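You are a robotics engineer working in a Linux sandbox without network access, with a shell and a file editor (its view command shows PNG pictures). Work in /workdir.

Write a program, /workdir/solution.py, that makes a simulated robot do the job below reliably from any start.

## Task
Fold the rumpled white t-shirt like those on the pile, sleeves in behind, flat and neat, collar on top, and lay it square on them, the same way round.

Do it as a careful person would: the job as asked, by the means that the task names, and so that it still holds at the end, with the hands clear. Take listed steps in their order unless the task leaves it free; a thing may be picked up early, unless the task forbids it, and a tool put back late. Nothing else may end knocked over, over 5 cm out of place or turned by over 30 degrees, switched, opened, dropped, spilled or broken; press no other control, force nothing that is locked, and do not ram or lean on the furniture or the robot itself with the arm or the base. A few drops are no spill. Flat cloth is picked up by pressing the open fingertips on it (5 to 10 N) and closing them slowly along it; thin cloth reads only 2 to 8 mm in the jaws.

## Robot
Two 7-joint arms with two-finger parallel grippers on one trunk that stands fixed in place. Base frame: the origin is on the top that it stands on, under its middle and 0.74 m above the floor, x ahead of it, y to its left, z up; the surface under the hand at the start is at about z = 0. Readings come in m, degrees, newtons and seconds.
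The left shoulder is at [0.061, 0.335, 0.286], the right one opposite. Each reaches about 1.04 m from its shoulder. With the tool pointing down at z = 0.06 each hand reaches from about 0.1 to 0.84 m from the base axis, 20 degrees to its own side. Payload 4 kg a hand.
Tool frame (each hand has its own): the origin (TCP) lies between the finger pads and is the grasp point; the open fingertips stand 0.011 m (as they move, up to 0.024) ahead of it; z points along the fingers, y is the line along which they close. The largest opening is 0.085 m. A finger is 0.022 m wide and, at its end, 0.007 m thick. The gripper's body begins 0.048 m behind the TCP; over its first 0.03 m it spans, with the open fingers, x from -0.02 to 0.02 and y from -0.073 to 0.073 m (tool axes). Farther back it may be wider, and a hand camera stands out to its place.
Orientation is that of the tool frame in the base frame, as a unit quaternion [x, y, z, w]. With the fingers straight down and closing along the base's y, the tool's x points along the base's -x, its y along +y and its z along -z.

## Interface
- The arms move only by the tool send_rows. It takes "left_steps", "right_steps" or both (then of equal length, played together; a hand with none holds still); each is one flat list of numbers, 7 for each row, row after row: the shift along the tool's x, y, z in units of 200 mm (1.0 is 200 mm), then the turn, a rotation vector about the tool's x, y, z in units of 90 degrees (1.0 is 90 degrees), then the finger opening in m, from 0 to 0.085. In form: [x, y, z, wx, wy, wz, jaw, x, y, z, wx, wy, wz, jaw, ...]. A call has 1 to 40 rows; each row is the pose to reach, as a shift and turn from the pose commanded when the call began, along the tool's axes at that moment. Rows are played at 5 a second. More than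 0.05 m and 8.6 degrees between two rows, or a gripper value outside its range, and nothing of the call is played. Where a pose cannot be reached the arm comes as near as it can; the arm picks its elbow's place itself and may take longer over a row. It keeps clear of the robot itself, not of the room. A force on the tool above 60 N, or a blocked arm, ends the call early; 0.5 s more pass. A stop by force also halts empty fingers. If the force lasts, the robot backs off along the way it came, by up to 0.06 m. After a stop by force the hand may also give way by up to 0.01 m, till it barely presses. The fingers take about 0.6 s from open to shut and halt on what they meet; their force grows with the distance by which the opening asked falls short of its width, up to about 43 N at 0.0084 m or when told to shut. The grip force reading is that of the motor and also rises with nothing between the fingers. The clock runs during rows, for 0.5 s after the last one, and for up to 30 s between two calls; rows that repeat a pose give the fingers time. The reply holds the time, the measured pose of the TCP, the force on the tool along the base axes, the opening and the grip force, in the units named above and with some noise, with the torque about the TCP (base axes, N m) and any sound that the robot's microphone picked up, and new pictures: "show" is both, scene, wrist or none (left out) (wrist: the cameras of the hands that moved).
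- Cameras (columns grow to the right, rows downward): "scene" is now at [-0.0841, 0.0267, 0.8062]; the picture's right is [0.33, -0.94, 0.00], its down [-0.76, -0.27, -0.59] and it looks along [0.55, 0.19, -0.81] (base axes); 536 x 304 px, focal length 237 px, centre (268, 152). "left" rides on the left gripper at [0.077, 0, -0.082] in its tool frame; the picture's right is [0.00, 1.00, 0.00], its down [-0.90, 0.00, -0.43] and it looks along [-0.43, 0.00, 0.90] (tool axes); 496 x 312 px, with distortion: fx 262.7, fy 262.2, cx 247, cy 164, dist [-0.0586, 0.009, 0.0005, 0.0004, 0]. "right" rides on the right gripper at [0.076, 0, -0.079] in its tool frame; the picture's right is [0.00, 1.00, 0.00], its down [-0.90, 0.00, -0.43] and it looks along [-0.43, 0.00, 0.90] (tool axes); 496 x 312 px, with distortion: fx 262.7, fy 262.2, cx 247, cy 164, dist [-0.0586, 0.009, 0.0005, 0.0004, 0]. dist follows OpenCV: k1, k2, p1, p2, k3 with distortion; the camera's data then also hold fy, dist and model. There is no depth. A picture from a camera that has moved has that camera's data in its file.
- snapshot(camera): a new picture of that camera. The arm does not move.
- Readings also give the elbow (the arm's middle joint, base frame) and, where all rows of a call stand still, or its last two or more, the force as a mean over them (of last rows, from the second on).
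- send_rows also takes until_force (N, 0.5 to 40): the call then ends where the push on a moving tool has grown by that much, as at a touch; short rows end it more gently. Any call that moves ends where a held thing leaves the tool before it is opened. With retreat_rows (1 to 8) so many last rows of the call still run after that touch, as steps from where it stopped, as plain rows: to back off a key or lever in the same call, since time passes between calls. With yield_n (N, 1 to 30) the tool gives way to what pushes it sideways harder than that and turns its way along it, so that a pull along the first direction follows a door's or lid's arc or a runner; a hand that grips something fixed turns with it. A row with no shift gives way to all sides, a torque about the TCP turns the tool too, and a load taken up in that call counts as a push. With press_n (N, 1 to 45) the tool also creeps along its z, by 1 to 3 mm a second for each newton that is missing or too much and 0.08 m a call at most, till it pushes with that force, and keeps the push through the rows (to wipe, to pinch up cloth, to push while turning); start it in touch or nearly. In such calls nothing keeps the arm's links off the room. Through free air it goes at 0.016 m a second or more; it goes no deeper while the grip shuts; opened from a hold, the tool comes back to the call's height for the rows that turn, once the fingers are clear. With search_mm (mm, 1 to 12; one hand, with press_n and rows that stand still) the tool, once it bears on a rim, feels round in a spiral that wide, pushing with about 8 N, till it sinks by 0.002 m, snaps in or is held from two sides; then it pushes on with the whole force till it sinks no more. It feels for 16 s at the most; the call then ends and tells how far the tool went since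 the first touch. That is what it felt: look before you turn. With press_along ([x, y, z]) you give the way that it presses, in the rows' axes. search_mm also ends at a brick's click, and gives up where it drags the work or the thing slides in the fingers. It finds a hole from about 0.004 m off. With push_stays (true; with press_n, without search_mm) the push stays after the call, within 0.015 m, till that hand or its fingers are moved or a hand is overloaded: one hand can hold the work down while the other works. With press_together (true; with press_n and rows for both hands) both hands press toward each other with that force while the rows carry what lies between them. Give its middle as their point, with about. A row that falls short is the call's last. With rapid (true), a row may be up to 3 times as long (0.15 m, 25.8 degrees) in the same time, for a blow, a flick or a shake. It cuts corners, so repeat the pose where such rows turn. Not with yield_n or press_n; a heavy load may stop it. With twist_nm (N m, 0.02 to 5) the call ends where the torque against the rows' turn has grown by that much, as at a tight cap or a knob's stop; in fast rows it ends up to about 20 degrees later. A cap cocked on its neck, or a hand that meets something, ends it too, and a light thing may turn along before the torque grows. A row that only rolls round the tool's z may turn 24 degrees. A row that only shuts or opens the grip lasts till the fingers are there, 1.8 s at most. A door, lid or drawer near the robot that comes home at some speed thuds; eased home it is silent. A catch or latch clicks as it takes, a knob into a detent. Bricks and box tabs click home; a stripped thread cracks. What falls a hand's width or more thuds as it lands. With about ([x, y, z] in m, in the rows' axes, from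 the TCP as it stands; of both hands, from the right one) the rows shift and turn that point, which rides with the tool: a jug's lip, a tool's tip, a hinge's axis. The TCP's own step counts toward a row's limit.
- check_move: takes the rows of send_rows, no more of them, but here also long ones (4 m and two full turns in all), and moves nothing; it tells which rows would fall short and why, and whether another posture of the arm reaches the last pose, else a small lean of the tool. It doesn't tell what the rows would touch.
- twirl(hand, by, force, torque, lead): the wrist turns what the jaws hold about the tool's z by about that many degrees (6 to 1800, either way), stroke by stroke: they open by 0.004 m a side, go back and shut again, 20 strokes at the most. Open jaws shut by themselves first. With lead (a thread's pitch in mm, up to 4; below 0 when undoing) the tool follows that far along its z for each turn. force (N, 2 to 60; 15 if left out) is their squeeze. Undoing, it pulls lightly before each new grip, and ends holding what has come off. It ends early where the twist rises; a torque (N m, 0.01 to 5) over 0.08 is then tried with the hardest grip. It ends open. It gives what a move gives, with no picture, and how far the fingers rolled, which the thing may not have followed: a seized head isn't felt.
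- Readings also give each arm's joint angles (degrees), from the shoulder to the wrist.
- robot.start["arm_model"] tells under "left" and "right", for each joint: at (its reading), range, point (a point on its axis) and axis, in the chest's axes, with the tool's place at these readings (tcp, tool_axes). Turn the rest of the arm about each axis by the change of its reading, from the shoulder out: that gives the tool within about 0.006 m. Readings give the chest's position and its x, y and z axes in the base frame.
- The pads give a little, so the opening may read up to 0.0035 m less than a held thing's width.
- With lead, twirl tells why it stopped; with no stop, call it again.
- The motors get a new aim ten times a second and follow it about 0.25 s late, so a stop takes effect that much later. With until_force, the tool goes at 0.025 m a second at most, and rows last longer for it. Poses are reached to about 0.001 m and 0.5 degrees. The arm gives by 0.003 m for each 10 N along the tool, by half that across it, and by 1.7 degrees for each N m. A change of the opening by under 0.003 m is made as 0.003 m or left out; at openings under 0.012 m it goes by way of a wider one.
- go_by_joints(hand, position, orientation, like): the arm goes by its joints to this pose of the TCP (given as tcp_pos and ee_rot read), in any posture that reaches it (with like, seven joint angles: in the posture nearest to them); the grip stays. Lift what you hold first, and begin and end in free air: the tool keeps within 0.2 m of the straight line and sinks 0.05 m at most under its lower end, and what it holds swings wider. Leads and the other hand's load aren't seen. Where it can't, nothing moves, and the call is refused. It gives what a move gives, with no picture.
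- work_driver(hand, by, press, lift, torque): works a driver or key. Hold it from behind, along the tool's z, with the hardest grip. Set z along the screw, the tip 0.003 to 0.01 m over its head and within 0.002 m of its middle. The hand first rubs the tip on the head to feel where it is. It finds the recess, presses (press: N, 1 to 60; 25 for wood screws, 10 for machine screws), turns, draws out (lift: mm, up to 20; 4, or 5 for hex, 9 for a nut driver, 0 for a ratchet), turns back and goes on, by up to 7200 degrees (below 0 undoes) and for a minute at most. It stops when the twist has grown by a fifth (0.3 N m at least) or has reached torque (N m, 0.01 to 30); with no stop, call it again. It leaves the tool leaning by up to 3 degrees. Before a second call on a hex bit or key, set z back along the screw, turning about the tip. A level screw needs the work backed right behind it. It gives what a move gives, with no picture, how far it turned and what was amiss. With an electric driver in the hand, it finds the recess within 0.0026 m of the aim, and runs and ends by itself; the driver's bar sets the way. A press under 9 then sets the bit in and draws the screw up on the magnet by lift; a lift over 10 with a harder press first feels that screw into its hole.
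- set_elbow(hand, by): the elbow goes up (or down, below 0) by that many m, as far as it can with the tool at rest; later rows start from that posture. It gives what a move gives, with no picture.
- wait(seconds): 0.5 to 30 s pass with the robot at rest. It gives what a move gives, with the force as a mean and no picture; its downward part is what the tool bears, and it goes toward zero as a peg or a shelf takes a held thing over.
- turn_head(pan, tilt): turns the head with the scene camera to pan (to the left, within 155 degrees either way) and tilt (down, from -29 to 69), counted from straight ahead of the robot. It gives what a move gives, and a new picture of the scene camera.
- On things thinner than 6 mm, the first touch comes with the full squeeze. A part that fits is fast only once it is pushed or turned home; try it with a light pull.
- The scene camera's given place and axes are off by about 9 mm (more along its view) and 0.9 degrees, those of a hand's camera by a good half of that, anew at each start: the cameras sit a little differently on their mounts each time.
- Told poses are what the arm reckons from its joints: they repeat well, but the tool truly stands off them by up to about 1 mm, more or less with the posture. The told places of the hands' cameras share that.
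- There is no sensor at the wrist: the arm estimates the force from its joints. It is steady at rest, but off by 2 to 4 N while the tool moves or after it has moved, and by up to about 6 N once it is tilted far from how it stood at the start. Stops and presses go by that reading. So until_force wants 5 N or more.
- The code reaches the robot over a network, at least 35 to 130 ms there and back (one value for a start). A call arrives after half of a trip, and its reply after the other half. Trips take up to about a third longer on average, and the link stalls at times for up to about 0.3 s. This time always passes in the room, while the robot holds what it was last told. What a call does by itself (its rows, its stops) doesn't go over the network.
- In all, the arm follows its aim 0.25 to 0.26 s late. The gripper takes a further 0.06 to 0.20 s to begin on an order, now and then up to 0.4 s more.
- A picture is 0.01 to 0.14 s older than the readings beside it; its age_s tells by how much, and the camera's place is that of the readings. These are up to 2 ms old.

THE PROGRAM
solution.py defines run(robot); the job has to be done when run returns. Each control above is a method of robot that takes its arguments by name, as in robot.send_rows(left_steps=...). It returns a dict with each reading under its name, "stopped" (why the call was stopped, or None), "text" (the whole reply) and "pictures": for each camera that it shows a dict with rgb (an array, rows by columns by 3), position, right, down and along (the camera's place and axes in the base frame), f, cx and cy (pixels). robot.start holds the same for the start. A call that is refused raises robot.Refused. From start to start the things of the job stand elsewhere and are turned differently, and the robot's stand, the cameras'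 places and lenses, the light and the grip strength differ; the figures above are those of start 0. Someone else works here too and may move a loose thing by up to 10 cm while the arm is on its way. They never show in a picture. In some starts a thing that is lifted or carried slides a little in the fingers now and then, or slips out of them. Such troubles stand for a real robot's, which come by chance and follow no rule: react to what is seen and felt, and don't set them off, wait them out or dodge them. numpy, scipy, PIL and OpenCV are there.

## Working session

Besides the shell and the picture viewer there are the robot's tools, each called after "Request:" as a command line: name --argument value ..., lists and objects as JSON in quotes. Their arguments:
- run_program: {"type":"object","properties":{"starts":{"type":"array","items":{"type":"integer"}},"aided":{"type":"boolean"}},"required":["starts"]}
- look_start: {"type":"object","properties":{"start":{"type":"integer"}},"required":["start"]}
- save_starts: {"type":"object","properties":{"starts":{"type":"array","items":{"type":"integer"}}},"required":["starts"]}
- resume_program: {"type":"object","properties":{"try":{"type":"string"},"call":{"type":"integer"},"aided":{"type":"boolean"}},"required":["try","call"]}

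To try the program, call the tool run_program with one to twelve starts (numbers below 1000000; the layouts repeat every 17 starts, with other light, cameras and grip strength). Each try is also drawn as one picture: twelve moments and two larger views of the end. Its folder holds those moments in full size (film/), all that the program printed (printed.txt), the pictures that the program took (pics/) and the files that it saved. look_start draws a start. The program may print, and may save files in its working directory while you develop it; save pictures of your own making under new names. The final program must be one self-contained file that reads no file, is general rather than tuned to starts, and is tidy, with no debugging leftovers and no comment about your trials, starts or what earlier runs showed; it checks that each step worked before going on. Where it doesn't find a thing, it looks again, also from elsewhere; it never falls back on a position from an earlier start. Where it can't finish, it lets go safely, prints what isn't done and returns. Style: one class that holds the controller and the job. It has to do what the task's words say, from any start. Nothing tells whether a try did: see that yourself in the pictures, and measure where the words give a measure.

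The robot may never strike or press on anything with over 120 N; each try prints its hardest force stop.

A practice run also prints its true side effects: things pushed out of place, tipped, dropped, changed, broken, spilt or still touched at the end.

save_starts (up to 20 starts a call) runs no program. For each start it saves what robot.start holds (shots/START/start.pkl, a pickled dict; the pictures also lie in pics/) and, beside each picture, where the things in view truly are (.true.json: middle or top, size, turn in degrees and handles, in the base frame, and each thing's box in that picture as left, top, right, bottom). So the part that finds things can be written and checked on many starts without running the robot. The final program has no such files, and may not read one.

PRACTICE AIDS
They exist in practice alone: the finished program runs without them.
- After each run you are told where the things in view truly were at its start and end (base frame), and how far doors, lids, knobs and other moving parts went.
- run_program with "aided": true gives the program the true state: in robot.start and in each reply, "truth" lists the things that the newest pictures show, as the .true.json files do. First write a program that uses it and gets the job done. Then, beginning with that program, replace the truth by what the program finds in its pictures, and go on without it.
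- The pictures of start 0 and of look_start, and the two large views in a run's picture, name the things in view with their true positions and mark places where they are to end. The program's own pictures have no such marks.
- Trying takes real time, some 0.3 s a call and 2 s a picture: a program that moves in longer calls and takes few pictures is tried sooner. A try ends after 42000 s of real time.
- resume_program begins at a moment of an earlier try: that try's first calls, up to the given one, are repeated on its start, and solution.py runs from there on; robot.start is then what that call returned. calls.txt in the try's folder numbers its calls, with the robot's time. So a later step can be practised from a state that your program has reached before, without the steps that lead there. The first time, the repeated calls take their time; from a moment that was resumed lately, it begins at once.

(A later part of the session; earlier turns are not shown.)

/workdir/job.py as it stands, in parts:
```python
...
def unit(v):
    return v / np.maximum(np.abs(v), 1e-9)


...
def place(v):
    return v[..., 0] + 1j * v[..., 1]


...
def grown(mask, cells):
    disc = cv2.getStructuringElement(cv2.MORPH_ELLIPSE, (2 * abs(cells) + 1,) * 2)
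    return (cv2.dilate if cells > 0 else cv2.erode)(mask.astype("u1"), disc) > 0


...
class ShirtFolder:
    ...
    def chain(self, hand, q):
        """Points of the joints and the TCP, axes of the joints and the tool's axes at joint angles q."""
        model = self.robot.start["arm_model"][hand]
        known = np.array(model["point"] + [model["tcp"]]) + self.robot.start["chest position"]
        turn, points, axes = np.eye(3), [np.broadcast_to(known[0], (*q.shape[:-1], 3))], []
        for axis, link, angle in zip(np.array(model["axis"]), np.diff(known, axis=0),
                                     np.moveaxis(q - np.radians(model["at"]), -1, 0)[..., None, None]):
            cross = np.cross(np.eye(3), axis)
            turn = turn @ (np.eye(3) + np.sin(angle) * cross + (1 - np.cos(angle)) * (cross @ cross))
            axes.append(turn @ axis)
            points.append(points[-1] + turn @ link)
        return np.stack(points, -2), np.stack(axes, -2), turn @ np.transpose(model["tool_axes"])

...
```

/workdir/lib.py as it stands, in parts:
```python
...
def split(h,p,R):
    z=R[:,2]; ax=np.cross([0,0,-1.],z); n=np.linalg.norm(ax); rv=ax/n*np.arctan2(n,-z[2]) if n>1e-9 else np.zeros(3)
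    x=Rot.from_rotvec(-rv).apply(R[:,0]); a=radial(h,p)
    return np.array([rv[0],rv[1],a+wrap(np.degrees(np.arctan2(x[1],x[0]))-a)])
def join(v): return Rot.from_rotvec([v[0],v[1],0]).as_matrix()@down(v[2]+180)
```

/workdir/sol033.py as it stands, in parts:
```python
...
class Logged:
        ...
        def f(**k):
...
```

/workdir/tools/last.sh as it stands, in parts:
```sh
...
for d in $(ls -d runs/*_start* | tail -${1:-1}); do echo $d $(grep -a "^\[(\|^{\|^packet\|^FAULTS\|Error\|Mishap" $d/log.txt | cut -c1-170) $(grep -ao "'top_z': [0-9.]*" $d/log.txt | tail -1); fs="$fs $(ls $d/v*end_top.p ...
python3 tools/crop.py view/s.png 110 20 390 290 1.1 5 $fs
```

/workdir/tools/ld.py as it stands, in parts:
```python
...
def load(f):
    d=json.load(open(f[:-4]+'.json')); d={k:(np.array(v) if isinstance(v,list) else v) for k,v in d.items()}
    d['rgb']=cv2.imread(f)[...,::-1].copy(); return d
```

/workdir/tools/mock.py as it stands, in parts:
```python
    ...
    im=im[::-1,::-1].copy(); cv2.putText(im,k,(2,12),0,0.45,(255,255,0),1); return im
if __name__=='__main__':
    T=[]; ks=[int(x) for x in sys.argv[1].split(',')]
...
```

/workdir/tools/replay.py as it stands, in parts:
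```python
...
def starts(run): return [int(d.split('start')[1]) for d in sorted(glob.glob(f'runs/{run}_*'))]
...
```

View /workdir/runs/033_start510/film.png

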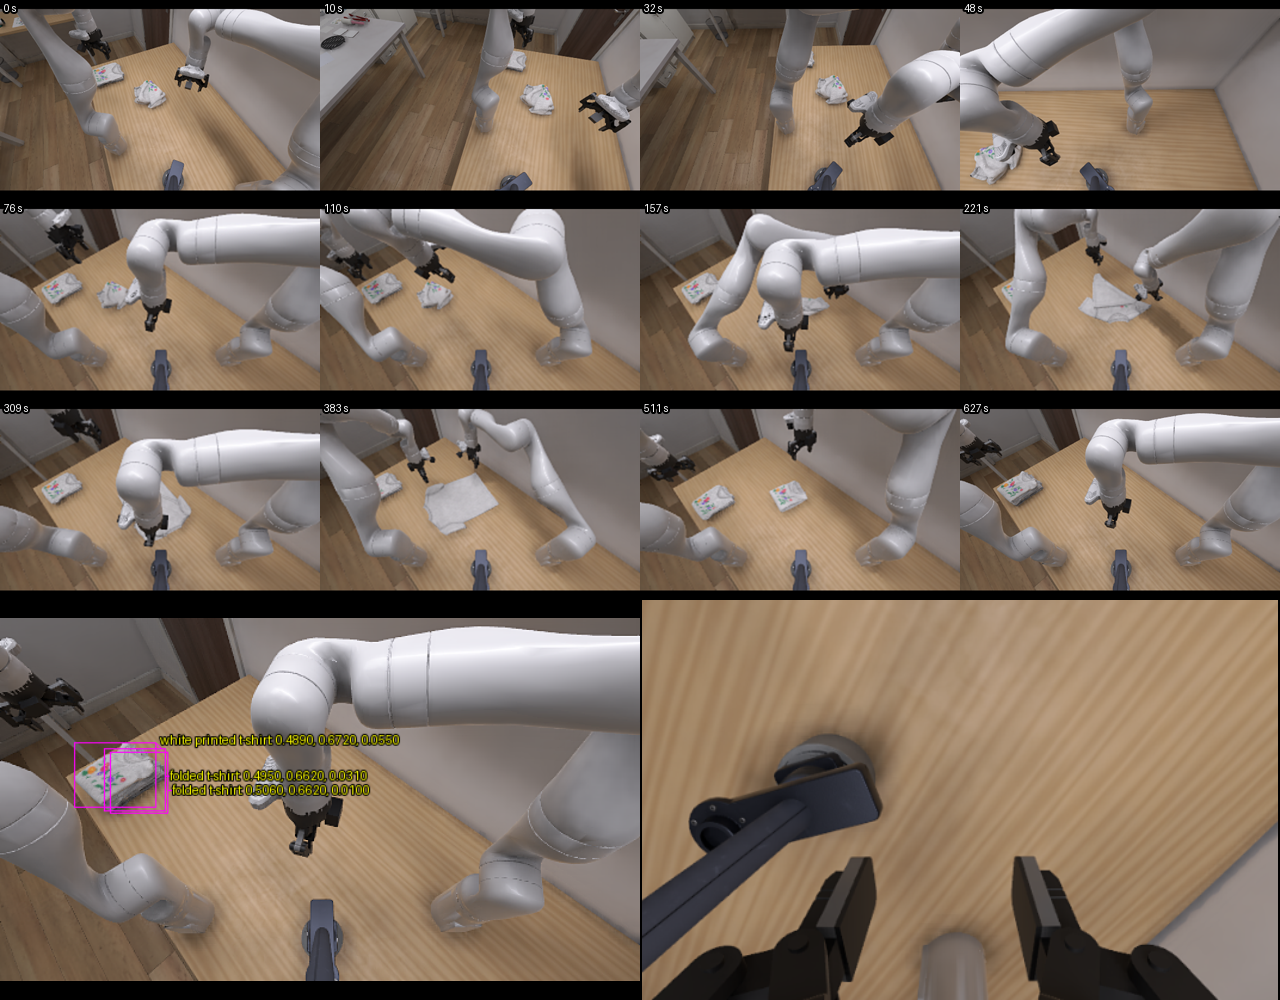

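```bash
cd /workdir; cat > tools/ends.py <<'EOF'
# ends.py RUN tag starts... : rectified or cropped close-ups of the final stack
import sys,glob,pickle,cv2,numpy as np
sys.path.insert(0,'/workdir')
from job import *
run,tag=sys.argv[1:3]; T=[]
for s in sys.argv[3:]:
    for t in tag.split(','):
        fs=sorted(glob.glob(f'runs/{run}_start{s}/v*_end_{t}.pkl'),key=lambda f:int(f.split('/v')[-1].split('_')[0]))
        if not fs: T.append(np.zeros((330,400,3),'u1')); continue
        p,pile=pickle.load(open(fs[-1],'rb'))
        rgb=np.asarray(p['rgb']); P=np.array([pile['centre'].real,pile['centre'].imag,0.05])-np.array(p['position'])
        d=P@np.array(p['along']); u=p['cx']+p['f']*(P@np.array(p['right']))/d; v=p['cy']+p['f']*(P@np.array(p['down']))/d
        w=p['f']*0.34/d; k=400/w
        im=cv2.warpAffine(rgb,np.array([[k,0,200-k*u],[0,k,165-k*v]]),(400,330),flags=cv2.INTER_CUBIC)[...,::-1].copy()
        cv2.putText(im,f'{s} {t}',(3,14),0,0.5,(0,0,255),1); T.append(im)
cols=4
while len(T)%cols: T.append(T[0]*0)
cv2.imwrite('view/s.png',np.vstack([np.hstack(T[i:i+cols]) for i in range(0,len(T),cols)]))
EOF
python3 tools/ends.py 033 side0 510 511 513 514 515 516 518 520 522 526
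```

```text
(no output)
```

View /workdir/view/s.png

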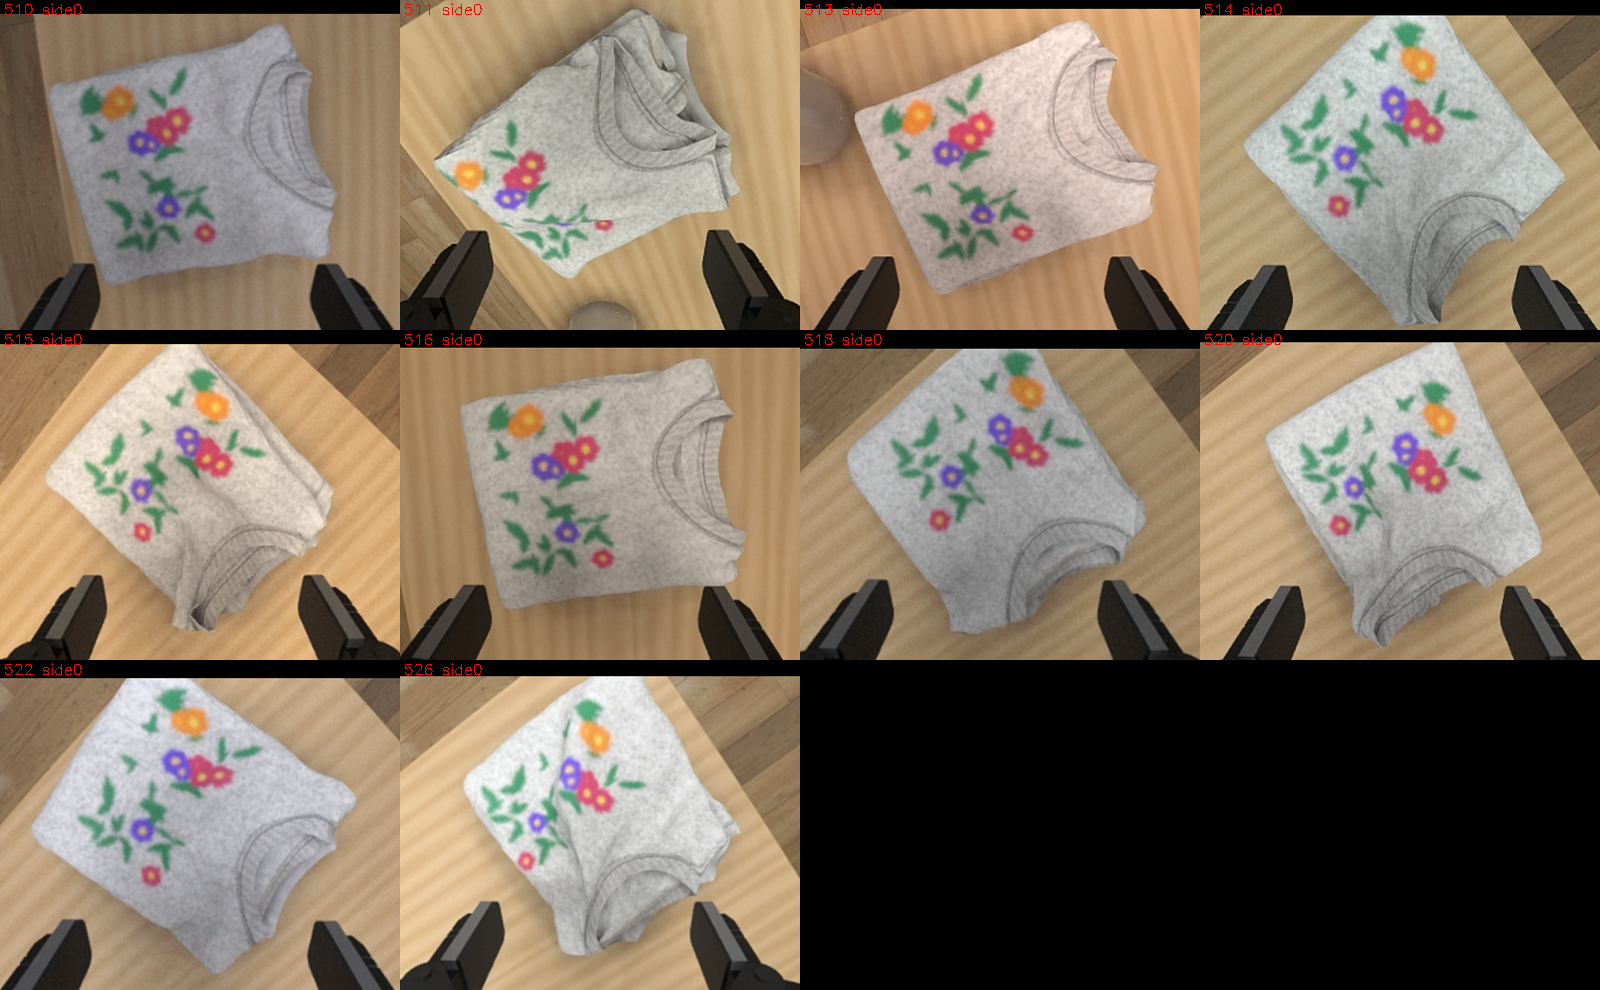

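```bash
cd /workdir; python3 tools/ends.py 033 obl,side1,side2,low 511 515 520 526
```

```text
(no output)
```

View /workdir/view/s.png

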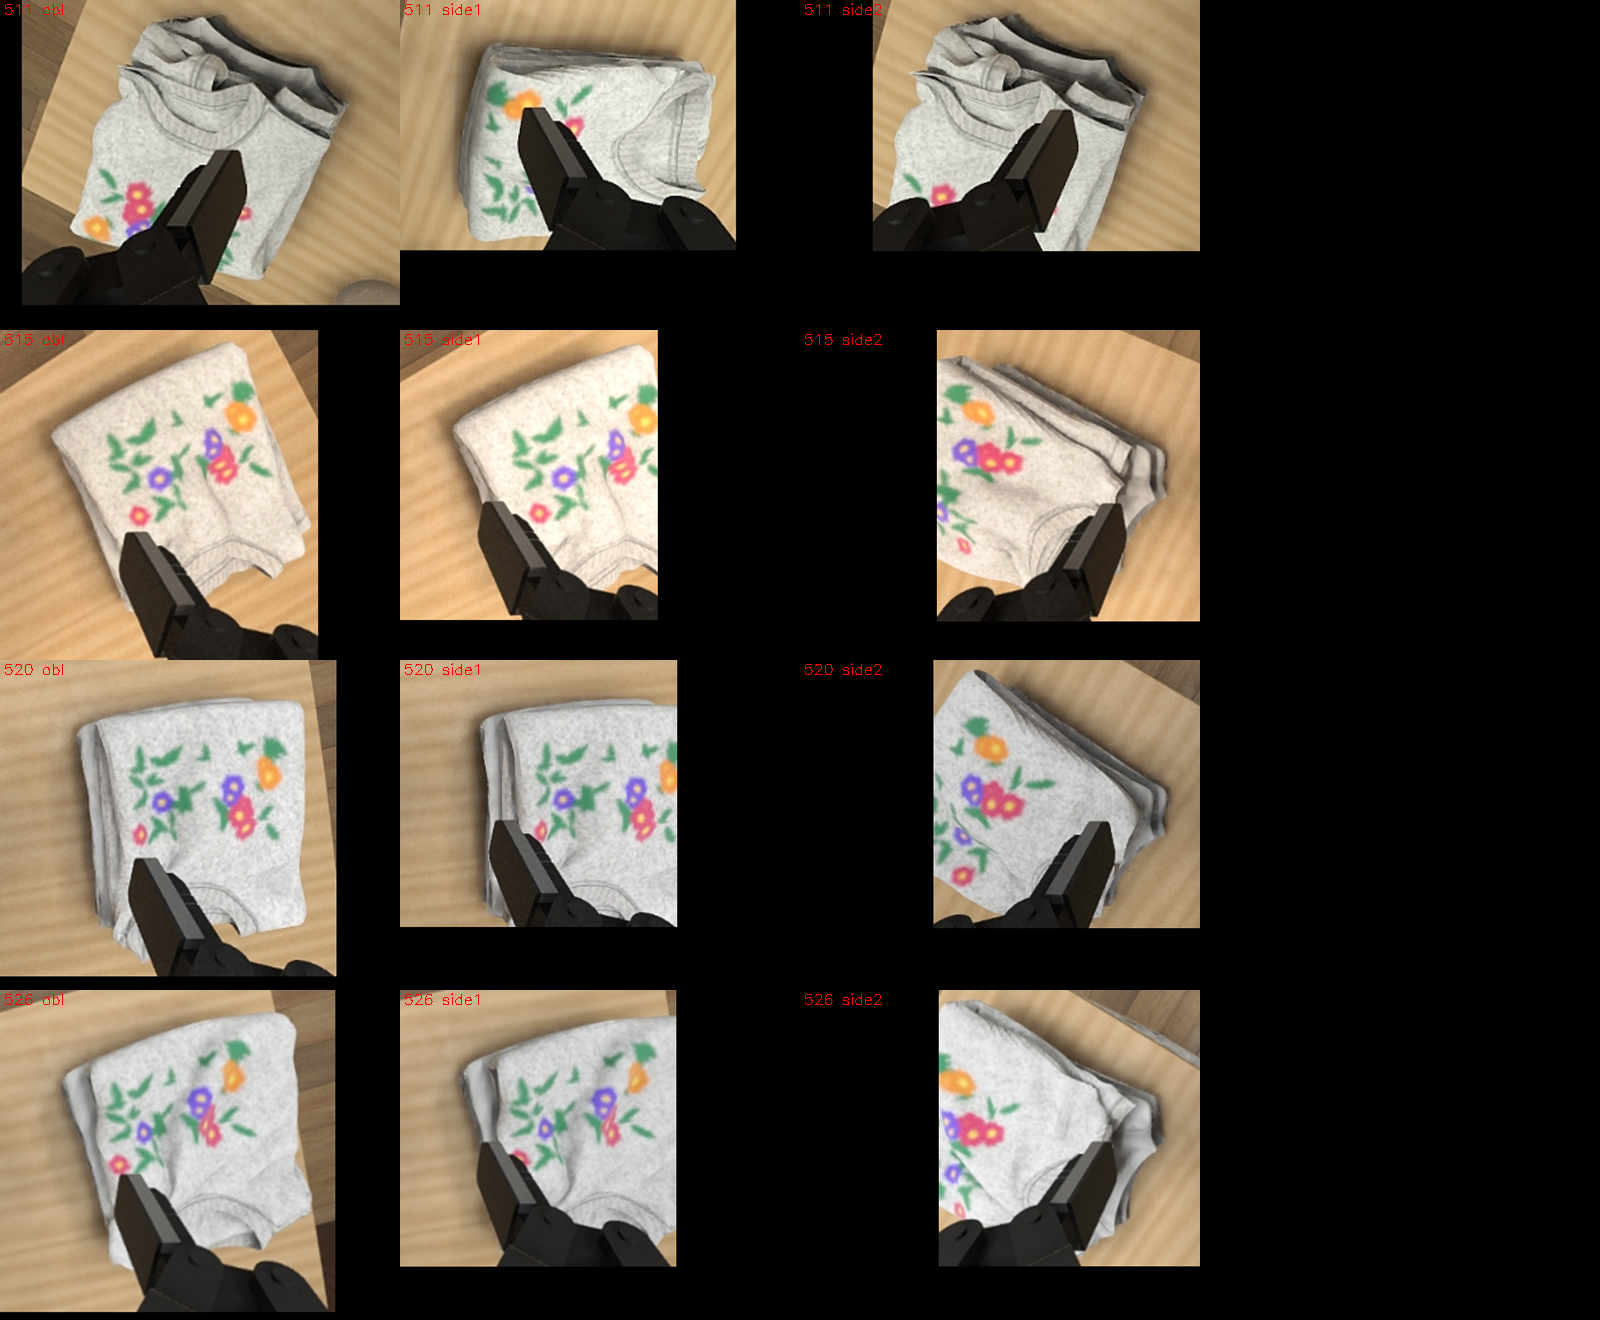

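```bash
cd /workdir; python3 - <<'EOF'
import re,collections
for s in [510,511,513,514,515,516,517,518,520,522,523,526]:
    L=open(f'runs/033_start{s}/log.txt').read().split('\n'); tot=0; ev=[]; 
    for l in L:
        m=re.match(r'\[(\d+)\] t=([\d.]+) real=(\d+)',l)
        if m: tot+=int(m[3]); t=float(m[2]); n=m[1]
        elif l.startswith('HANDLE'): ev.append({'draw_out':'d','open_up':'o','lay_face_down':'L','fold_sides':'s','fold_in_half':'h','carry':'C'}[l.split()[1]])
        elif l.startswith('PUSH'): ev.append('p')
        elif l.startswith('not good'): ev.append(f' X({tot//60}m) ')
        elif l.startswith('FINISHED'): ev.append(f' OK({tot//60}m)')
    print(s,''.join(ev),f'total {tot//60}m sim {t:.0f}')
EOF
cat tools/summ2.py | head -30
```

```text
510 ddoLLsshppCpp OK(83m) total 84m sim 627
511 doLsshppCp OK(68m) total 68m sim 526
513 ddodoLLLsshppCp OK(100m) total 101m sim 655
514 ddoLsshC X(66m) ddoooddooododdoooLLLLsshC OK(184m) total 185m sim 1223
515 doLsshC X(68m) ddoLLLsshC OK(136m) total 136m sim 792
516 ddoddoLsshppCpp OK(106m) total 107m sim 795
517 dodoLLdoLdoddoLLdddododdodoLLsshhhhh X(243m) d total 249m sim 1949
518 doLLLsshC X(65m) ddoLLLsshC OK(132m) total 132m sim 822
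520 ddoLLLLsshC OK(89m) total 90m sim 618
522 doLLLsshpCCCp OK(91m) total 92m sim 621
523 ddododdoLssh X(103m) doddooodoLLsshppC X(179m) dppdoLLsshppCpp total 247m sim 1677
526 ddoLLLLdoLLssssssh X(131m) ddodooLLLsshC OK(197m) total 198m sim 1255
import sys,re,glob
for d in sorted(glob.glob(f'runs/{sys.argv[1]}_*')):
    if len(sys.argv)>2 and d.split('start')[1] not in sys.argv[2:]: continue
    out=[]
    for l in open(d+'/log.txt'):
        l=l.strip()
        if l.startswith('HANDLE'): out.append({'draw_out':'D','open_up':'O','lay_face_down':'L','fold_sides':'S','fold_in_half':'H','carry':'C'}[l.split()[1]]+(l.split()[3] if float(l.split()[3])>8 else ''))
        elif l.startswith('PUSH'): out.append('p')
        elif l.startswith('CARRY'): out.append(l.split()[1])
        elif l.startswith('flat') and 'sha' not in l: out.append('('+' '.join(x for x in l.split()[3:7] if float(x[3:])>0.5)+')')
        elif l.startswith('sides'): out.append('['+' '.join(x[2:] if x[0]=='0' else '-' for x in l.split()[1:3])+']')
        elif l.startswith('packet'): out.append(l.split()[1].replace('0.',''))
        elif l.startswith('FAULTS'): out.append(l.split()[1][0].upper()+'{'+' '.join(x[:3]+re.sub('[a-z]{4,}','',x) for x in l.split()[2:] if float(re.sub('^[a-z]+?(?=inf|[-\\d])','',x))>0.75)+'}')
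        elif l.startswith('not good'): out.append('##'+l[17:].replace('the folded shirt is not neat ','')+'##\n    ')
        elif l.startswith(('trying','not done','letting','Traceback','BUDGET','END','FINISHED','REFUSED','!!','CHECK')): out.append('<'+l[:60].replace('trying again: ','')+'>')
        elif 'STOP=' in l and 'feel_pile' not in l: out.append('<'+l[l.index('STOP='):][:50]+'>')
    print(d[5:],' '.join(out))
```

```bash
cd /workdir; for s in 511 515 520 526; do ls runs/033_start$s/v*.png | xargs -n1 basename | tr '\n' ' '; echo; done; ls runs/033_start511/pics | tail -32 | tr '\n' ' '; cat runs/033_start511/pics/$(ls runs/033_start511/pics | grep json | tail -1)
```

```text
v01_draw_out.png v02_open_up.png v03_pair.png v04_flat.png v05_side.png v06_side.png v07_packet.png v08_packet.png v09_end_on.png v10_load.png v11_end_obl.png v12_end_on.png v13_load.png v14_end_on.png v15_load.png v16_end_on.png v17_load.png v18_end_obl.png v19_end_on.png v20_load.png v21_end_side0.png v22_end_side1.png v23_end_side2.png 
v01_draw_out.png v02_open_up.png v03_pair.png v04_flat.png v05_side.png v06_side.png v07_packet.png v08_end_on.png v09_load.png v10_end_obl.png v11_end_on.png v12_load.png v13_draw_out.png v14_draw_out.png v15_open_up.png v16_pair.png v17_pair.png v18_flat.png v19_pair.png v20_flat.png v21_side.png v22_side.png v23_packet.png v24_end_on.png v25_load.png v26_end_obl.png v27_end_on.png v28_load.png v29_end_side0.png v30_end_side1.png v31_end_side2.png 
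v01_draw_out.png v02_draw_out.png v03_open_up.png v04_pair.png v05_pair.png v06_flat.png v07_pair.png v08_flat.png v09_pair.png v10_flat.png v11_side.png v12_side.png v13_packet.png v14_end_on.png v15_load.png v16_end_obl.png v17_end_on.png v18_load.png v19_end_side0.png v20_end_side1.png v21_end_side2.png 
v01_draw_out.png v02_draw_out.png v03_open_up.png v04_pair.png v05_pair.png v06_flat.png v07_pair.png v08_flat.png v09_pair.png v10_pair.png v11_draw_out.png v12_open_up.png v13_pair.png v14_pair.png v15_flat.png v16_side.png v17_side.png v18_side.png v19_side.png v20_side.png v21_side.png v22_packet.png v23_draw_out.png v24_draw_out.png v25_open_up.png v26_draw_out.png v27_open_up.png v28_open_up.png v29_pair.png v30_flat.png v31_pair.png v32_flat.png v33_pair.png v34_flat.png v35_side.png v36_side.png v37_packet.png v38_end_on.png v39_load.png v40_end_obl.png v41_end_on.png v42_load.png v43_end_side0.png v44_end_side1.png v45_end_side2.png 
177_left.json 177_left.png 179_right.json 179_right.png 182_left.json 182_left.png 182_right.json 182_right.png 189_left.json 189_left.png 192_left.json 192_left.png 195_left.json 195_left.png 197_left.json 197_left.png 203_left.json 203_left.png 205_left.json 205_left.png 207_left.json 207_left.png 209_left.json 209_left.png 212_left.json 212_left.png 214_left.json 214_left.png 216_left.json 216_left.png 218_left.json 218_left.png {"position": [0.4247, 0.4689, 0.4209], "right": [0.3517, -0.9361, 0.0044], "down": [-0.8677, -0.3242, 0.3767], "along": [-0.3513, -0.1363, -0.9263], "f": 262.7, "cx": 247.0, "cy": 164.0, "fy": 262.2, "dist": [-0.0586, 0.009, 0.0005, 0.0004, 0], "model": "radial", "age_s": 0.056}
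```

```bash
cd /workdir; sed -n 584,662p job.py; sed -n 745,800p job.py; sed -n 859,938p job.py
```

```text
    # ------------------------------------------------------------------ seeing

    def hiders(self, camera):
        """Balls that stand for the parts of the robot that a camera may see."""
        balls = [STAND[STAND[:, 2] < 0.6] + [0, 0, 0, 0.008]]
        for hand in HANDS:
            p = self.pose_of(hand)
            x, z = tool_axes(p)
            joints = [vector(BASE[hand], SHOULDER_Z), np.array(self.now[hand + "_elbow"]), p[:3] - HAND * z]
            links = [np.linspace(a, b, 10) for a, b in zip(joints, joints[1:])]
            if hand == camera:
                y, width = np.cross(z, x), self.now[hand + "_grip_width"]
                balls += [[[*(p[:3] + side * y * (width / 2 + out) + ahead * z), radius]] for side in (1, -1)
                          for ahead, out, radius in ((0.012, 0.004, 0.017), (-0.005, 0.007, 0.019),
                                                     (-0.022, 0.012, 0.022), (-0.04, 0.018, 0.026))]
            else:
                links += [np.linspace(joints[2], p[:3] - 0.03 * z, 8), [p[:3] + 0.06 * x - 0.1 * z]]
            balls += [np.c_[link, np.full(len(link), 0.068)] for link in links]
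        return np.concatenate(balls)

    def picture(self, camera):
        """The newest picture of a camera, with the camera's place corrected."""
        picture, (right, down) = self.now["pictures"][camera], self.camera_shifts.get(camera, (0, 0))
        return {**picture, "position": np.dot([1, right, down], [picture[name] for name in ("position", "right", "down")])}

    @staticmethod
    def flattened(picture, cells, z):
        """A picture as it maps onto a level plane, and where it reaches."""
        rays = vector(cells, z) - picture["position"]
        depth = np.maximum(rays @ picture["along"], 1e-3)
        x, y = rays @ picture["right"] / depth, rays @ picture["down"] / depth
        k1, k2, p1, p2, k3 = picture.get("dist", np.zeros(5))
        r2 = np.minimum(x * x + y * y, 2.5)
        gain = 1 + r2 * (k1 + r2 * (k2 + r2 * k3))
        u = picture["cx"] + picture["f"] * (x * gain + 2 * p1 * x * y + p2 * (r2 + 2 * x * x))
        v = picture["cy"] + picture.get("fy", picture["f"]) * (y * gain + p1 * (r2 + 2 * y * y) + 2 * p2 * x * y)
        rows, columns = picture["rgb"].shape[:2]
        inside = (u > 1) & (u < columns - 2) & (v > 1) & (v < rows - 2)
        rgb = cv2.remap(np.asarray(picture["rgb"]), u.astype("f4"), v.astype("f4"), cv2.INTER_LINEAR)
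        return rgb.astype("f4"), inside

    def top_view(self, camera, cells, z=0.004, with_pile=True, bare=True):
        """The newest picture of a camera as seen from above, sorted into table (sampled where bare), cloth and print."""
        picture = self.picture(camera)
        rgb, seen = self.flattened(picture, cells, z)
        eye, balls = np.asarray(picture["position"]), self.hiders(camera)
        rays = vector(cells[1::3, 1::3], z) - eye
        along = (rays / np.linalg.norm(rays, axis=-1, keepdims=True)) @ (balls[:, :3] - eye).T
        hidden = ((along > 0) & (((balls[:, :3] - eye) ** 2).sum(1) - along ** 2 < balls[:, 3] ** 2)).any(-1)
        seen &= cv2.resize(hidden.astype("f4"), cells.shape) < 0.3
        if camera != "scene" and eye[2] > 0.35:
            self.refine_edges(picture, cells, seen)
        free = self.room(cells, with_pile) > 0.01 if self.edges else np.abs(cells) < 0.35
        off_pile = np.ones(cells.shape)
        if self.pile and with_pile:
            off_pile = box_distance(cells + (place(eye) - cells) * self.pile.top / eye[2], self.pile)
        on_pile, seen = seen & (off_pile < -0.012), seen & (off_pile > 0.008)
        logs = np.log(cv2.GaussianBlur(rgb, (0, 0), 0.7) + 4)
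        tint = logs[..., 0] - logs[..., 2] + 1.5j * (logs[..., 1] - (logs[..., 0] + logs[..., 2]) / 2)
        table = seen & free & bare if (seen & free & bare).any() else np.ones_like(seen)
        table = table & (np.abs(tint.real - np.percentile(tint.real[table], 80)) < 0.1)
        tint = tint - np.median(tint.real[table]) - 1j * np.median(tint.imag[table])
        tint[(rgb[..., 0] > 250) & (rgb[..., 2] < 242) & (np.abs(tint.real + 0.175) < 0.175) & (tint.imag > -0.05)] = 0
        tint[rgb.min(-1) > 245] = WHITE
        seen &= (logs.max(-1) > np.median(logs.max(-1)[table]) - 1.3) | ~free
        off_line = np.abs(tint - np.clip(tint.real / WHITE.real, -0.2, 1.25) * WHITE)
        return SimpleNamespace(cells=cells, rgb=rgb, tint=tint, free=free, visible=seen, seen=seen & free,
                               cloth=np.abs(tint) > 0.21, ink=off_line > 0.17, vacated=on_pile & (np.abs(tint) < 0.12),
                               slant=np.where(seen, np.abs(cells - place(eye)) / eye[2], 9))

    @staticmethod
    def merged(views):
        """One top view that has each cell from the picture that sees it best."""
        best = np.argmin([view.slant for view in views], axis=0)
        rows, columns = np.indices(best.shape)
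        return SimpleNamespace(**{name: np.array([vars(view)[name] for view in views])[best, rows, columns]
                                  for name in vars(views[0])})

    @staticmethod

    @staticmethod
    def eye_pose(camera, height, heading, tilt=0.0):
        """The pose that puts a hand's camera over a place, looking down or tilted along the heading."""
        lean = tilt + np.radians(19)
        return pose(camera + heading * (0.082 * np.sin(lean) - 0.077 * np.cos(lean)),
                    height - 0.082 * np.cos(lean) - 0.077 * np.sin(lean), np.angle(heading), heading * lean, 0.085)

    def viewpoint(self, hand, eye, target):
        """The cost of taking a hand to a pose with the other one out of sight, and the postures for it."""
        q = self.follow(hand, self.posture(hand, eye), np.array([eye, eye]))[-1]
        park, cost = self.parking(OTHER[hand], q[None], target)
        return cost + self.strain(hand, q, eye)[0], {hand: q, OTHER[hand]: park}

    def shoot_from(self, hand, goals):
        self.travel(goals)
        self.move({hand: [changed(self.pose_of(hand), jaw=0.085)]}, "wrist")

    def watch(self, target, height, hands=HANDS):
        """Brings a hand's camera over a place and takes a picture; returns that hand."""
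        options = []
        for hand, farther, aside in product(hands, (0, 0.06, 0.12), (0, 0.11j, -0.11j)):
            spot = target + aside * unit(target - BASE[hand])
            out, distance = unit(spot - BASE[hand]), abs(spot - BASE[hand])
            reach = np.clip(distance, 0.39, 0.66) + farther
            eye = self.eye_pose(BASE[hand] + out * reach, height, out, np.arctan2(distance - reach, height))
            cost, goals = self.viewpoint(hand, eye, target)
            cost += 8 * farther + 40 * abs(aside) + over(abs(distance - 0.48), 0.18, 0.1)
            cost += abs(place(eye) - place(self.pose_of(hand)))
            options.append((cost + self.random.normal(0, self.doubt), hand, goals))
        _, hand, goals = min(options, key=lambda option: option[0])
        self.shoot_from(hand, goals)
        return hand

    def calibrate(self, hand, target):
        """Finds how far a hand's camera is off, from two pictures taken at one spot near a target, half a turn apart."""
        spots = target + grid(0, 0.36, 0.09).ravel()
        out = unit(spots - BASE[hand])
        off = (target - spots) / out
        eyes = self.eye_pose(spots[:, None], 0.46, out[:, None] * np.array([1j, -1j]))
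        cost = self.strain(hand, self.posture(hand, eyes), eyes)[0].sum(1) + (off.real / 0.2) ** 2 + (off.imag / 0.1) ** 2
        best = np.argmin(cost + over(0.38, np.abs(spots - BASE[hand]), 0.05))
        cells, details = grid(spots[best], 0.4), []
        for eye in eyes[best]:
            self.shoot_from(hand, self.viewpoint(hand, eye, spots[best])[1])
            view = self.top_view(hand, cells, with_pile=False)
            shade = np.log(view.rgb[..., 2] + 4)
            detail = np.clip(cv2.GaussianBlur(shade, (0, 0), 1) - cv2.GaussianBlur(shade, (0, 0), 4), -0.1, 0.1)
            details.append((detail, grown(view.visible, -8) & (self.room(cells, False) > -0.02)))
        (first, seen), (last, also_seen) = details
        shared = (grown(seen, -14) & also_seen)[14:-14, 14:-14].astype("f4")
        scores = cv2.matchTemplate(first, last[14:-14, 14:-14], cv2.TM_CCORR_NORMED, mask=shared)
        shift = complex(*np.subtract(np.unravel_index(scores.argmax(), scores.shape), 14)) * CELL / 2
        if scores.max() > 0.5 and abs(shift) < 0.017:
            self.camera_shifts[hand] = [dot(shift, place(np.asarray(self.picture(hand)[axis]))) for axis in ("right", "down")]

            self.pile.top = felt[2] - self.pinching(felt, 0, 0, 0)[2]

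    def box_in_view(self, hand, centre, z, way=None):
        """The rectangle round the cloth near a place, pile and all; None if there is none."""
        view = self.top_view(hand, grid(centre, 0.35), z, with_pile=False)
        mask = min(self.blobs(view, 0.012), key=lambda m: abs(view.cells[m].mean() - centre), default=None)
        if mask is None or abs(view.cells[mask].mean() - centre) > 0.15:
            return None
        self.view, view.z, view.with_pile = self.outlined(view, mask), z, False
        return self.box_round(view, mask, way)

    def pile_in_view(self, hand, centre, top):
        box = self.box_in_view(hand, centre, top - 0.005)
        if not box or box.fill < 0.88 or not 0.14 < box.width < box.length < 0.35:
            return None
        ink = self.view.ink & grown(self.view.mask, -4)
        if ink.any() and dot(self.view.cells[ink].mean() - box.centre, box.way) > 0:
            box.way = -box.way
        box.top = top
        return box

    def pile_has_moved(self):
        """Measures the pile's place again."""
        pile = self.pile
        centre, way = pile.centre, pile.way
        for _ in range(2):
            last = pile.centre
            box = self.box_in_view(self.watch(last, 0.42), last, pile.top + (0.01 if self.loaded else -0.005), pile.way)
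            if box and max(abs(box.length - pile.length), abs(box.width - pile.width)) < 0.02 + 0.04 * self.loaded:
                pile.way = box.way / self.load_turn
                pile.centre = box.centre - pile.way * self.load_shift
            if abs(pile.centre - last) < 0.03:
                break
        moved = abs(pile.centre - centre) + 0.15 * abs(pile.way - way) > 0.015
        if moved:
            self.folding_places, self.pushes = None, self.pushes if self.home else None
        return moved

    def height_from(self, one, other, cells, mask):
        """The height at which two pictures of a level surface agree best; None if they agree at none."""
        heights, scores = np.arange(0.005, 0.15, 0.002), []
        for z in heights:
            a, b = (self.flattened(picture, cells, z)[0] for picture in (one, other))
            a, b = ((cv2.GaussianBlur(im, (0, 0), 1) / (cv2.GaussianBlur(im, (0, 0), 6) + 1))[mask] for im in (a, b))
            scores.append(np.corrcoef(a.ravel(), b.ravel())[0, 1])
        return heights[np.argmax(scores)] if max(scores) > max(0.6, np.median(scores) + 0.2) else None

    def outlined(self, view, mask):
        """Adds one blob to a view, with the points of its outline that are plainly seen."""
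        ring = border(mask)
        view.mask, view.ring, view.plain = mask, view.cells[ring], grown(view.seen, -3)[ring]
        view.outline, view.centre = view.ring[view.plain], view.cells[mask].mean()
        view.cut = view.ring[grown(view.free & ~view.seen, 3)[ring] & grown(view.free, -8)[ring]]
        return view

    def look(self, height=0.56, z=0.004):
        """A top view of the whole shirt, whose edges are taken to lie at z."""
        for spots in ([] if self.last_seen is None else [self.last_seen], self.likely_places()):
            for spot in spots:
                views, cells, target, view = [], grid(spot, 0.55), spot, None
                while len(views) < 3:
                    views.append(self.top_view(self.watch(target, height), cells, z))
                    if views[-1].vacated.sum() * CELL ** 2 > 0.002 and self.pile_has_moved():
                        raise Mishap("the pile has moved")
                    whole = self.merged(views)
                    masks = self.blobs(whole, 0.008)
                    if not masks:
                        break
                    view = self.outlined(whole, masks[0])
                    if len(view.cut) < 8 and abs(view.centre - spot) < 0.12 + len(views) - 1:
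                        break
                    target = view.centre
                    if len(view.cut) >= 8:
                        target = (view.cut[len(view.cut) // 4] + view.cut.mean()) / 2
                if view and len(view.outline) > 40:
                    self.view, self.last_seen, view.z, view.with_pile = view, view.centre, z, True
                    return view
        raise Stuck("the shirt was not found")

    # ------------------------------------------------------- reading the shirt
```

```bash
cd /workdir; cat > tools/stereo.py <<'EOF'
import sys,glob,pickle,cv2,numpy as np
sys.path.insert(0,'/workdir')
from job import *
flat=ShirtFolder.flattened
def load(run,s,t,k=-1):
    fs=sorted(glob.glob(f'runs/{run}_start{s}/v*_end_{t}.pkl'),key=lambda f:int(f.split('/v')[-1].split('_')[0]))
    return pickle.load(open(fs[k],'rb')) if fs else None
def detail(p,cells,z):
    rgb,inside=flat(p,cells,z); g=np.log(rgb.mean(-1)+4)
    ok=inside&(rgb.max(-1)>70)
    d=cv2.GaussianBlur(g,(0,0),0.8)-cv2.GaussianBlur(g,(0,0),2.5)
    d=d/np.sqrt(cv2.GaussianBlur(d*d,(0,0),3)+1e-5)
    return d*grown(ok,-3),rgb
def volume(a,b,cells,zs,shift=0j):
    V=[]
    for z in zs:
        da,_=detail(a,cells,z); db,_=detail(b,cells+shift,z)
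        V.append(cv2.GaussianBlur(da*db,(0,0),5))
    return np.array(V)
def relief(a,b,pile,zs=np.arange(0.035,0.115,0.002)):
    n=np.arange(-0.135,0.135,0.00125); m=np.arange(-0.115,0.115,0.00125)
    cells=pile['centre']+pile['way']*(-n[:,None]+1j*-m[None,:])
    across=1j*unit(place(np.array(a['position']))-place(np.array(b['position'])))
    best=max(((np.mean(V.max(0)[40:-40,40:-40]),sh,V) for sh in np.arange(-0.009,0.0091,0.0015) for V in [volume(a,b,cells,zs,sh*across)]),key=lambda t:t[0])
    return cells,zs,best
if __name__=='__main__':
    T=[]
    for s in sys.argv[2:]:
        a,pile=load(sys.argv[1],s,'side0'); Vs=[]
        for t in ('side1','side2'):
            r=load(sys.argv[1],s,t)
            if not r: continue
            cells,zs,(sc,sh,V)=relief(a,r[0],pile); H=zs[V.argmax(0)]; C=V.max(0); good=C>0.45
            print(s,t,round(sc,2),round(sh,4),np.round(np.percentile(H[30:-30,25:-25][good[30:-30,25:-25]],[2,25,50,75,98]),3))
            im=cv2.applyColorMap(np.clip((H-np.median(H[good])+0.02)/0.04*255,0,255).astype('u1'),cv2.COLORMAP_JET); im[~good]=0
            Vs.append(im)
        rgb=flat(a,cells,0.066)[0].astype('u1')[...,::-1].copy(); cv2.putText(rgb,s,(3,14),0,0.5,(0,0,255),1)
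        while len(Vs)<2: Vs.append(rgb*0)
        T.append(np.vstack([rgb]+Vs))
    cv2.imwrite('view/s.png',np.hstack(T))
EOF
time python3 tools/stereo.py 033 510 511 513 514 515 516 518 520 522 526
```

```text
510 side1 0.41 -0.0 [0.065 0.069 0.073 0.075 0.077]
510 side2 0.44 -0.0 [0.061 0.071 0.071 0.073 0.081]
511 side1 0.23 0.0045 [0.041 0.059 0.063 0.065 0.077]
511 side2 0.18 -0.0015 [0.037 0.053 0.061 0.063 0.067]
513 side1 0.14 -0.0 [0.047 0.065 0.065 0.067 0.069]
513 side2 0.44 -0.0 [0.055 0.067 0.069 0.071 0.077]
514 side1 0.39 -0.0 [0.067 0.075 0.079 0.083 0.085]
514 side2 0.3 -0.0 [0.069 0.075 0.079 0.083 0.087]
515 side1 0.41 -0.0 [0.051 0.059 0.061 0.067 0.073]
515 side2 0.38 -0.0 [0.051 0.053 0.059 0.063 0.075]
516 side1 0.4 -0.0015 [0.065 0.069 0.073 0.075 0.079]
516 side2 0.38 -0.0015 [0.061 0.069 0.071 0.075 0.077]
518 side1 0.44 -0.0 [0.059 0.061 0.065 0.067 0.073]
518 side2 0.37 -0.0 [0.055 0.059 0.061 0.065 0.073]
520 side1 0.41 -0.0 [0.055 0.059 0.063 0.067 0.073]
520 side2 0.34 -0.0 [0.055 0.063 0.067 0.071 0.077]
522 side1 0.45 -0.0015 [0.067 0.073 0.075 0.077 0.083]
522 side2 0.34 -0.0015 [0.065 0.069 0.075 0.077 0.081]
526 side1 0.42 -0.0 [0.049 0.053 0.055 0.059 0.067]
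526 side2 0.31 -0.0 [0.049 0.055 0.057 0.061 0.069]
real	1m8.507s
user	1m8.438s
sys	0m0.152s
```

View /workdir/view/s.png

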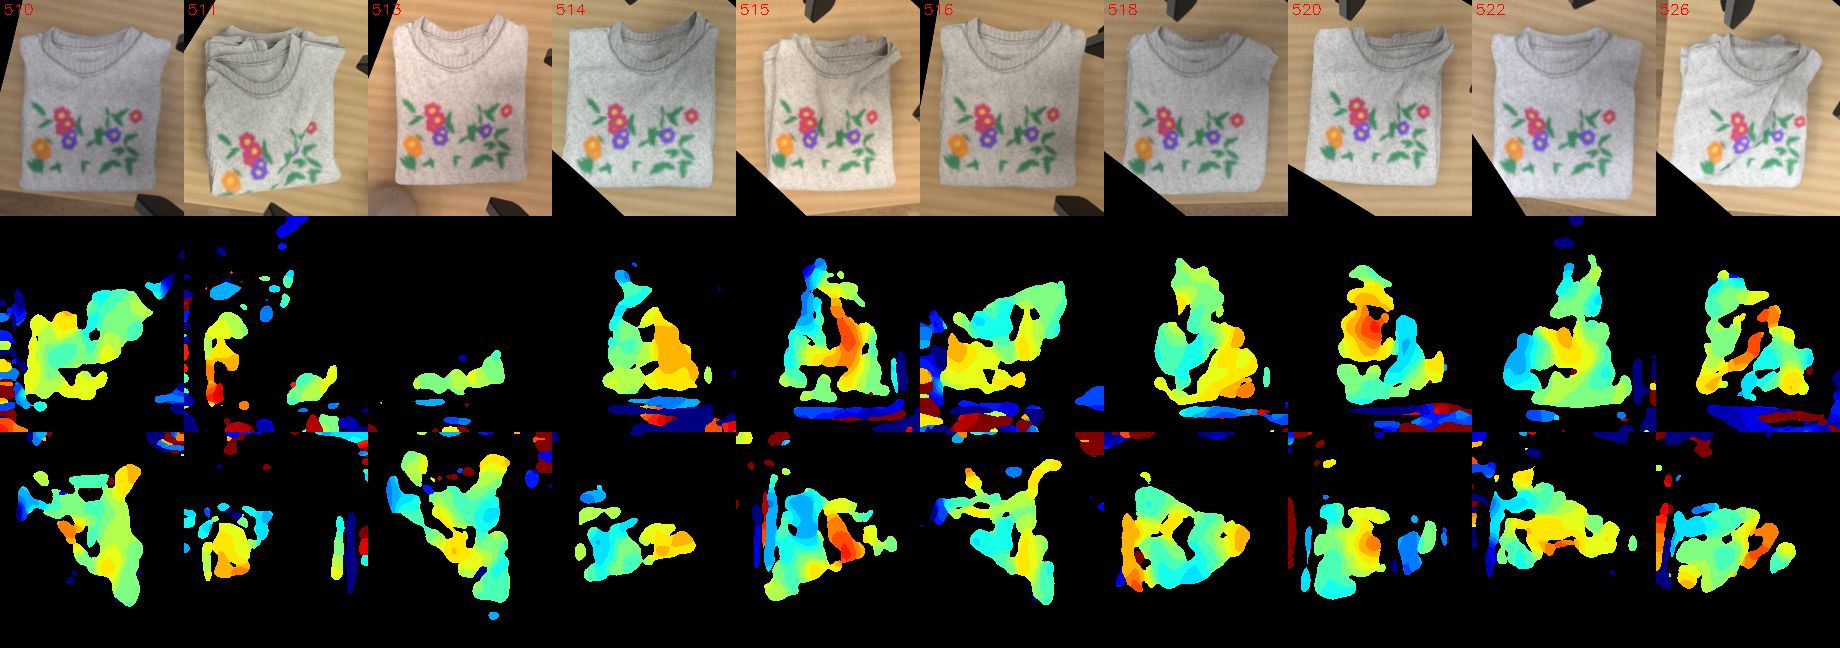

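```bash
cd /workdir; cat > tools/carries.py <<'EOF'
# carries.py RUN starts: the last packet view before each carry, and the first load view after it
import sys,glob,re,cv2,numpy as np,pickle,json
sys.path.insert(0,'/workdir')
from job import *
flat=ShirtFolder.flattened
def pic(d,n):
    for k in range(n,0,-1):
        fs=[f for f in glob.glob(f'{d}/pics/{k:03d}_*.png')]
        if fs: return fs
T=[]
for s in sys.argv[2:]:
    d=f'runs/{sys.argv[1]}_start{s}'; L=open(d+'/log.txt').read().split('\n')
    V=sorted(glob.glob(d+'/v*.png'),key=lambda f:int(f.split('/v')[-1].split('_')[0]))
    for i,f in enumerate(V):
        if f.endswith('packet.png') and i+1<len(V) and V[i+1].endswith('end_on.png'):
            a=cv2.imread(f); h=a.shape[0]//2; a=cv2.resize(a[h-66:h+66,h-66:h+66],(264,264),interpolation=cv2.INTER_CUBIC)
            p,pile=pickle.load(open(V[i+1][:-3]+'pkl','rb'))
            n=np.arange(-0.165,0.165,0.00125); cells=pile['centre']+(-n[:,None]+1j*-n[None,:])
            b=flat(p,cells,0.06)[0].astype('u1')[:264,:264,::-1].copy(); cv2.putText(b,f'{s} '+f.split('/')[-1][:3],(3,14),0,0.5,(0,0,255),1)
            T.append(np.vstack([a,b]))
cols=7
while len(T)%cols: T.append(T[0]*0)
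cv2.imwrite('view/s.png',np.vstack([np.hstack(T[i:i+cols]) for i in range(0,len(T),cols)]))
EOF
python3 tools/carries.py 033 511 515 520 526 518 523 514 510 513; cat tools/pinches.py | head -30
```

```text
import sys,re,glob
# pinches.py run who
for d in sorted(glob.glob(f'runs/{sys.argv[1]}_*')):
    L=open(d+'/log.txt').read().split('\n'); cur=None
    for i,l in enumerate(L):
        if l.startswith('HANDLE'): cur=l if sys.argv[2] in l else None; W=[]
        if cur and re.match(r'\[\d+\].* move<go<pinch',l):
            W.append(' '.join(x.split()[0]+re.search(r' w(\S+)',x)[1][2:]+' F'+re.search(r'F\[.*, (\S+)\]',x)[1] for x in L[i+1:i+3] if x.startswith('     ')))
        if cur and re.match(r'\[\d+\].* move<handle',l):
            nxt=next((x for x in L[i:] if x.startswith('FAULTS')),'')
            h=eval(cur[cur.index('{'):])
            print(d[-3:],l.split()[0],cur.split()[3],[(k[0],v[1],v[3],v[4]) for k,v in h.items()],W,'|',' '.join(x[:3]+x[-4:-1] for x in nxt.split()[2:])); cur=None
```

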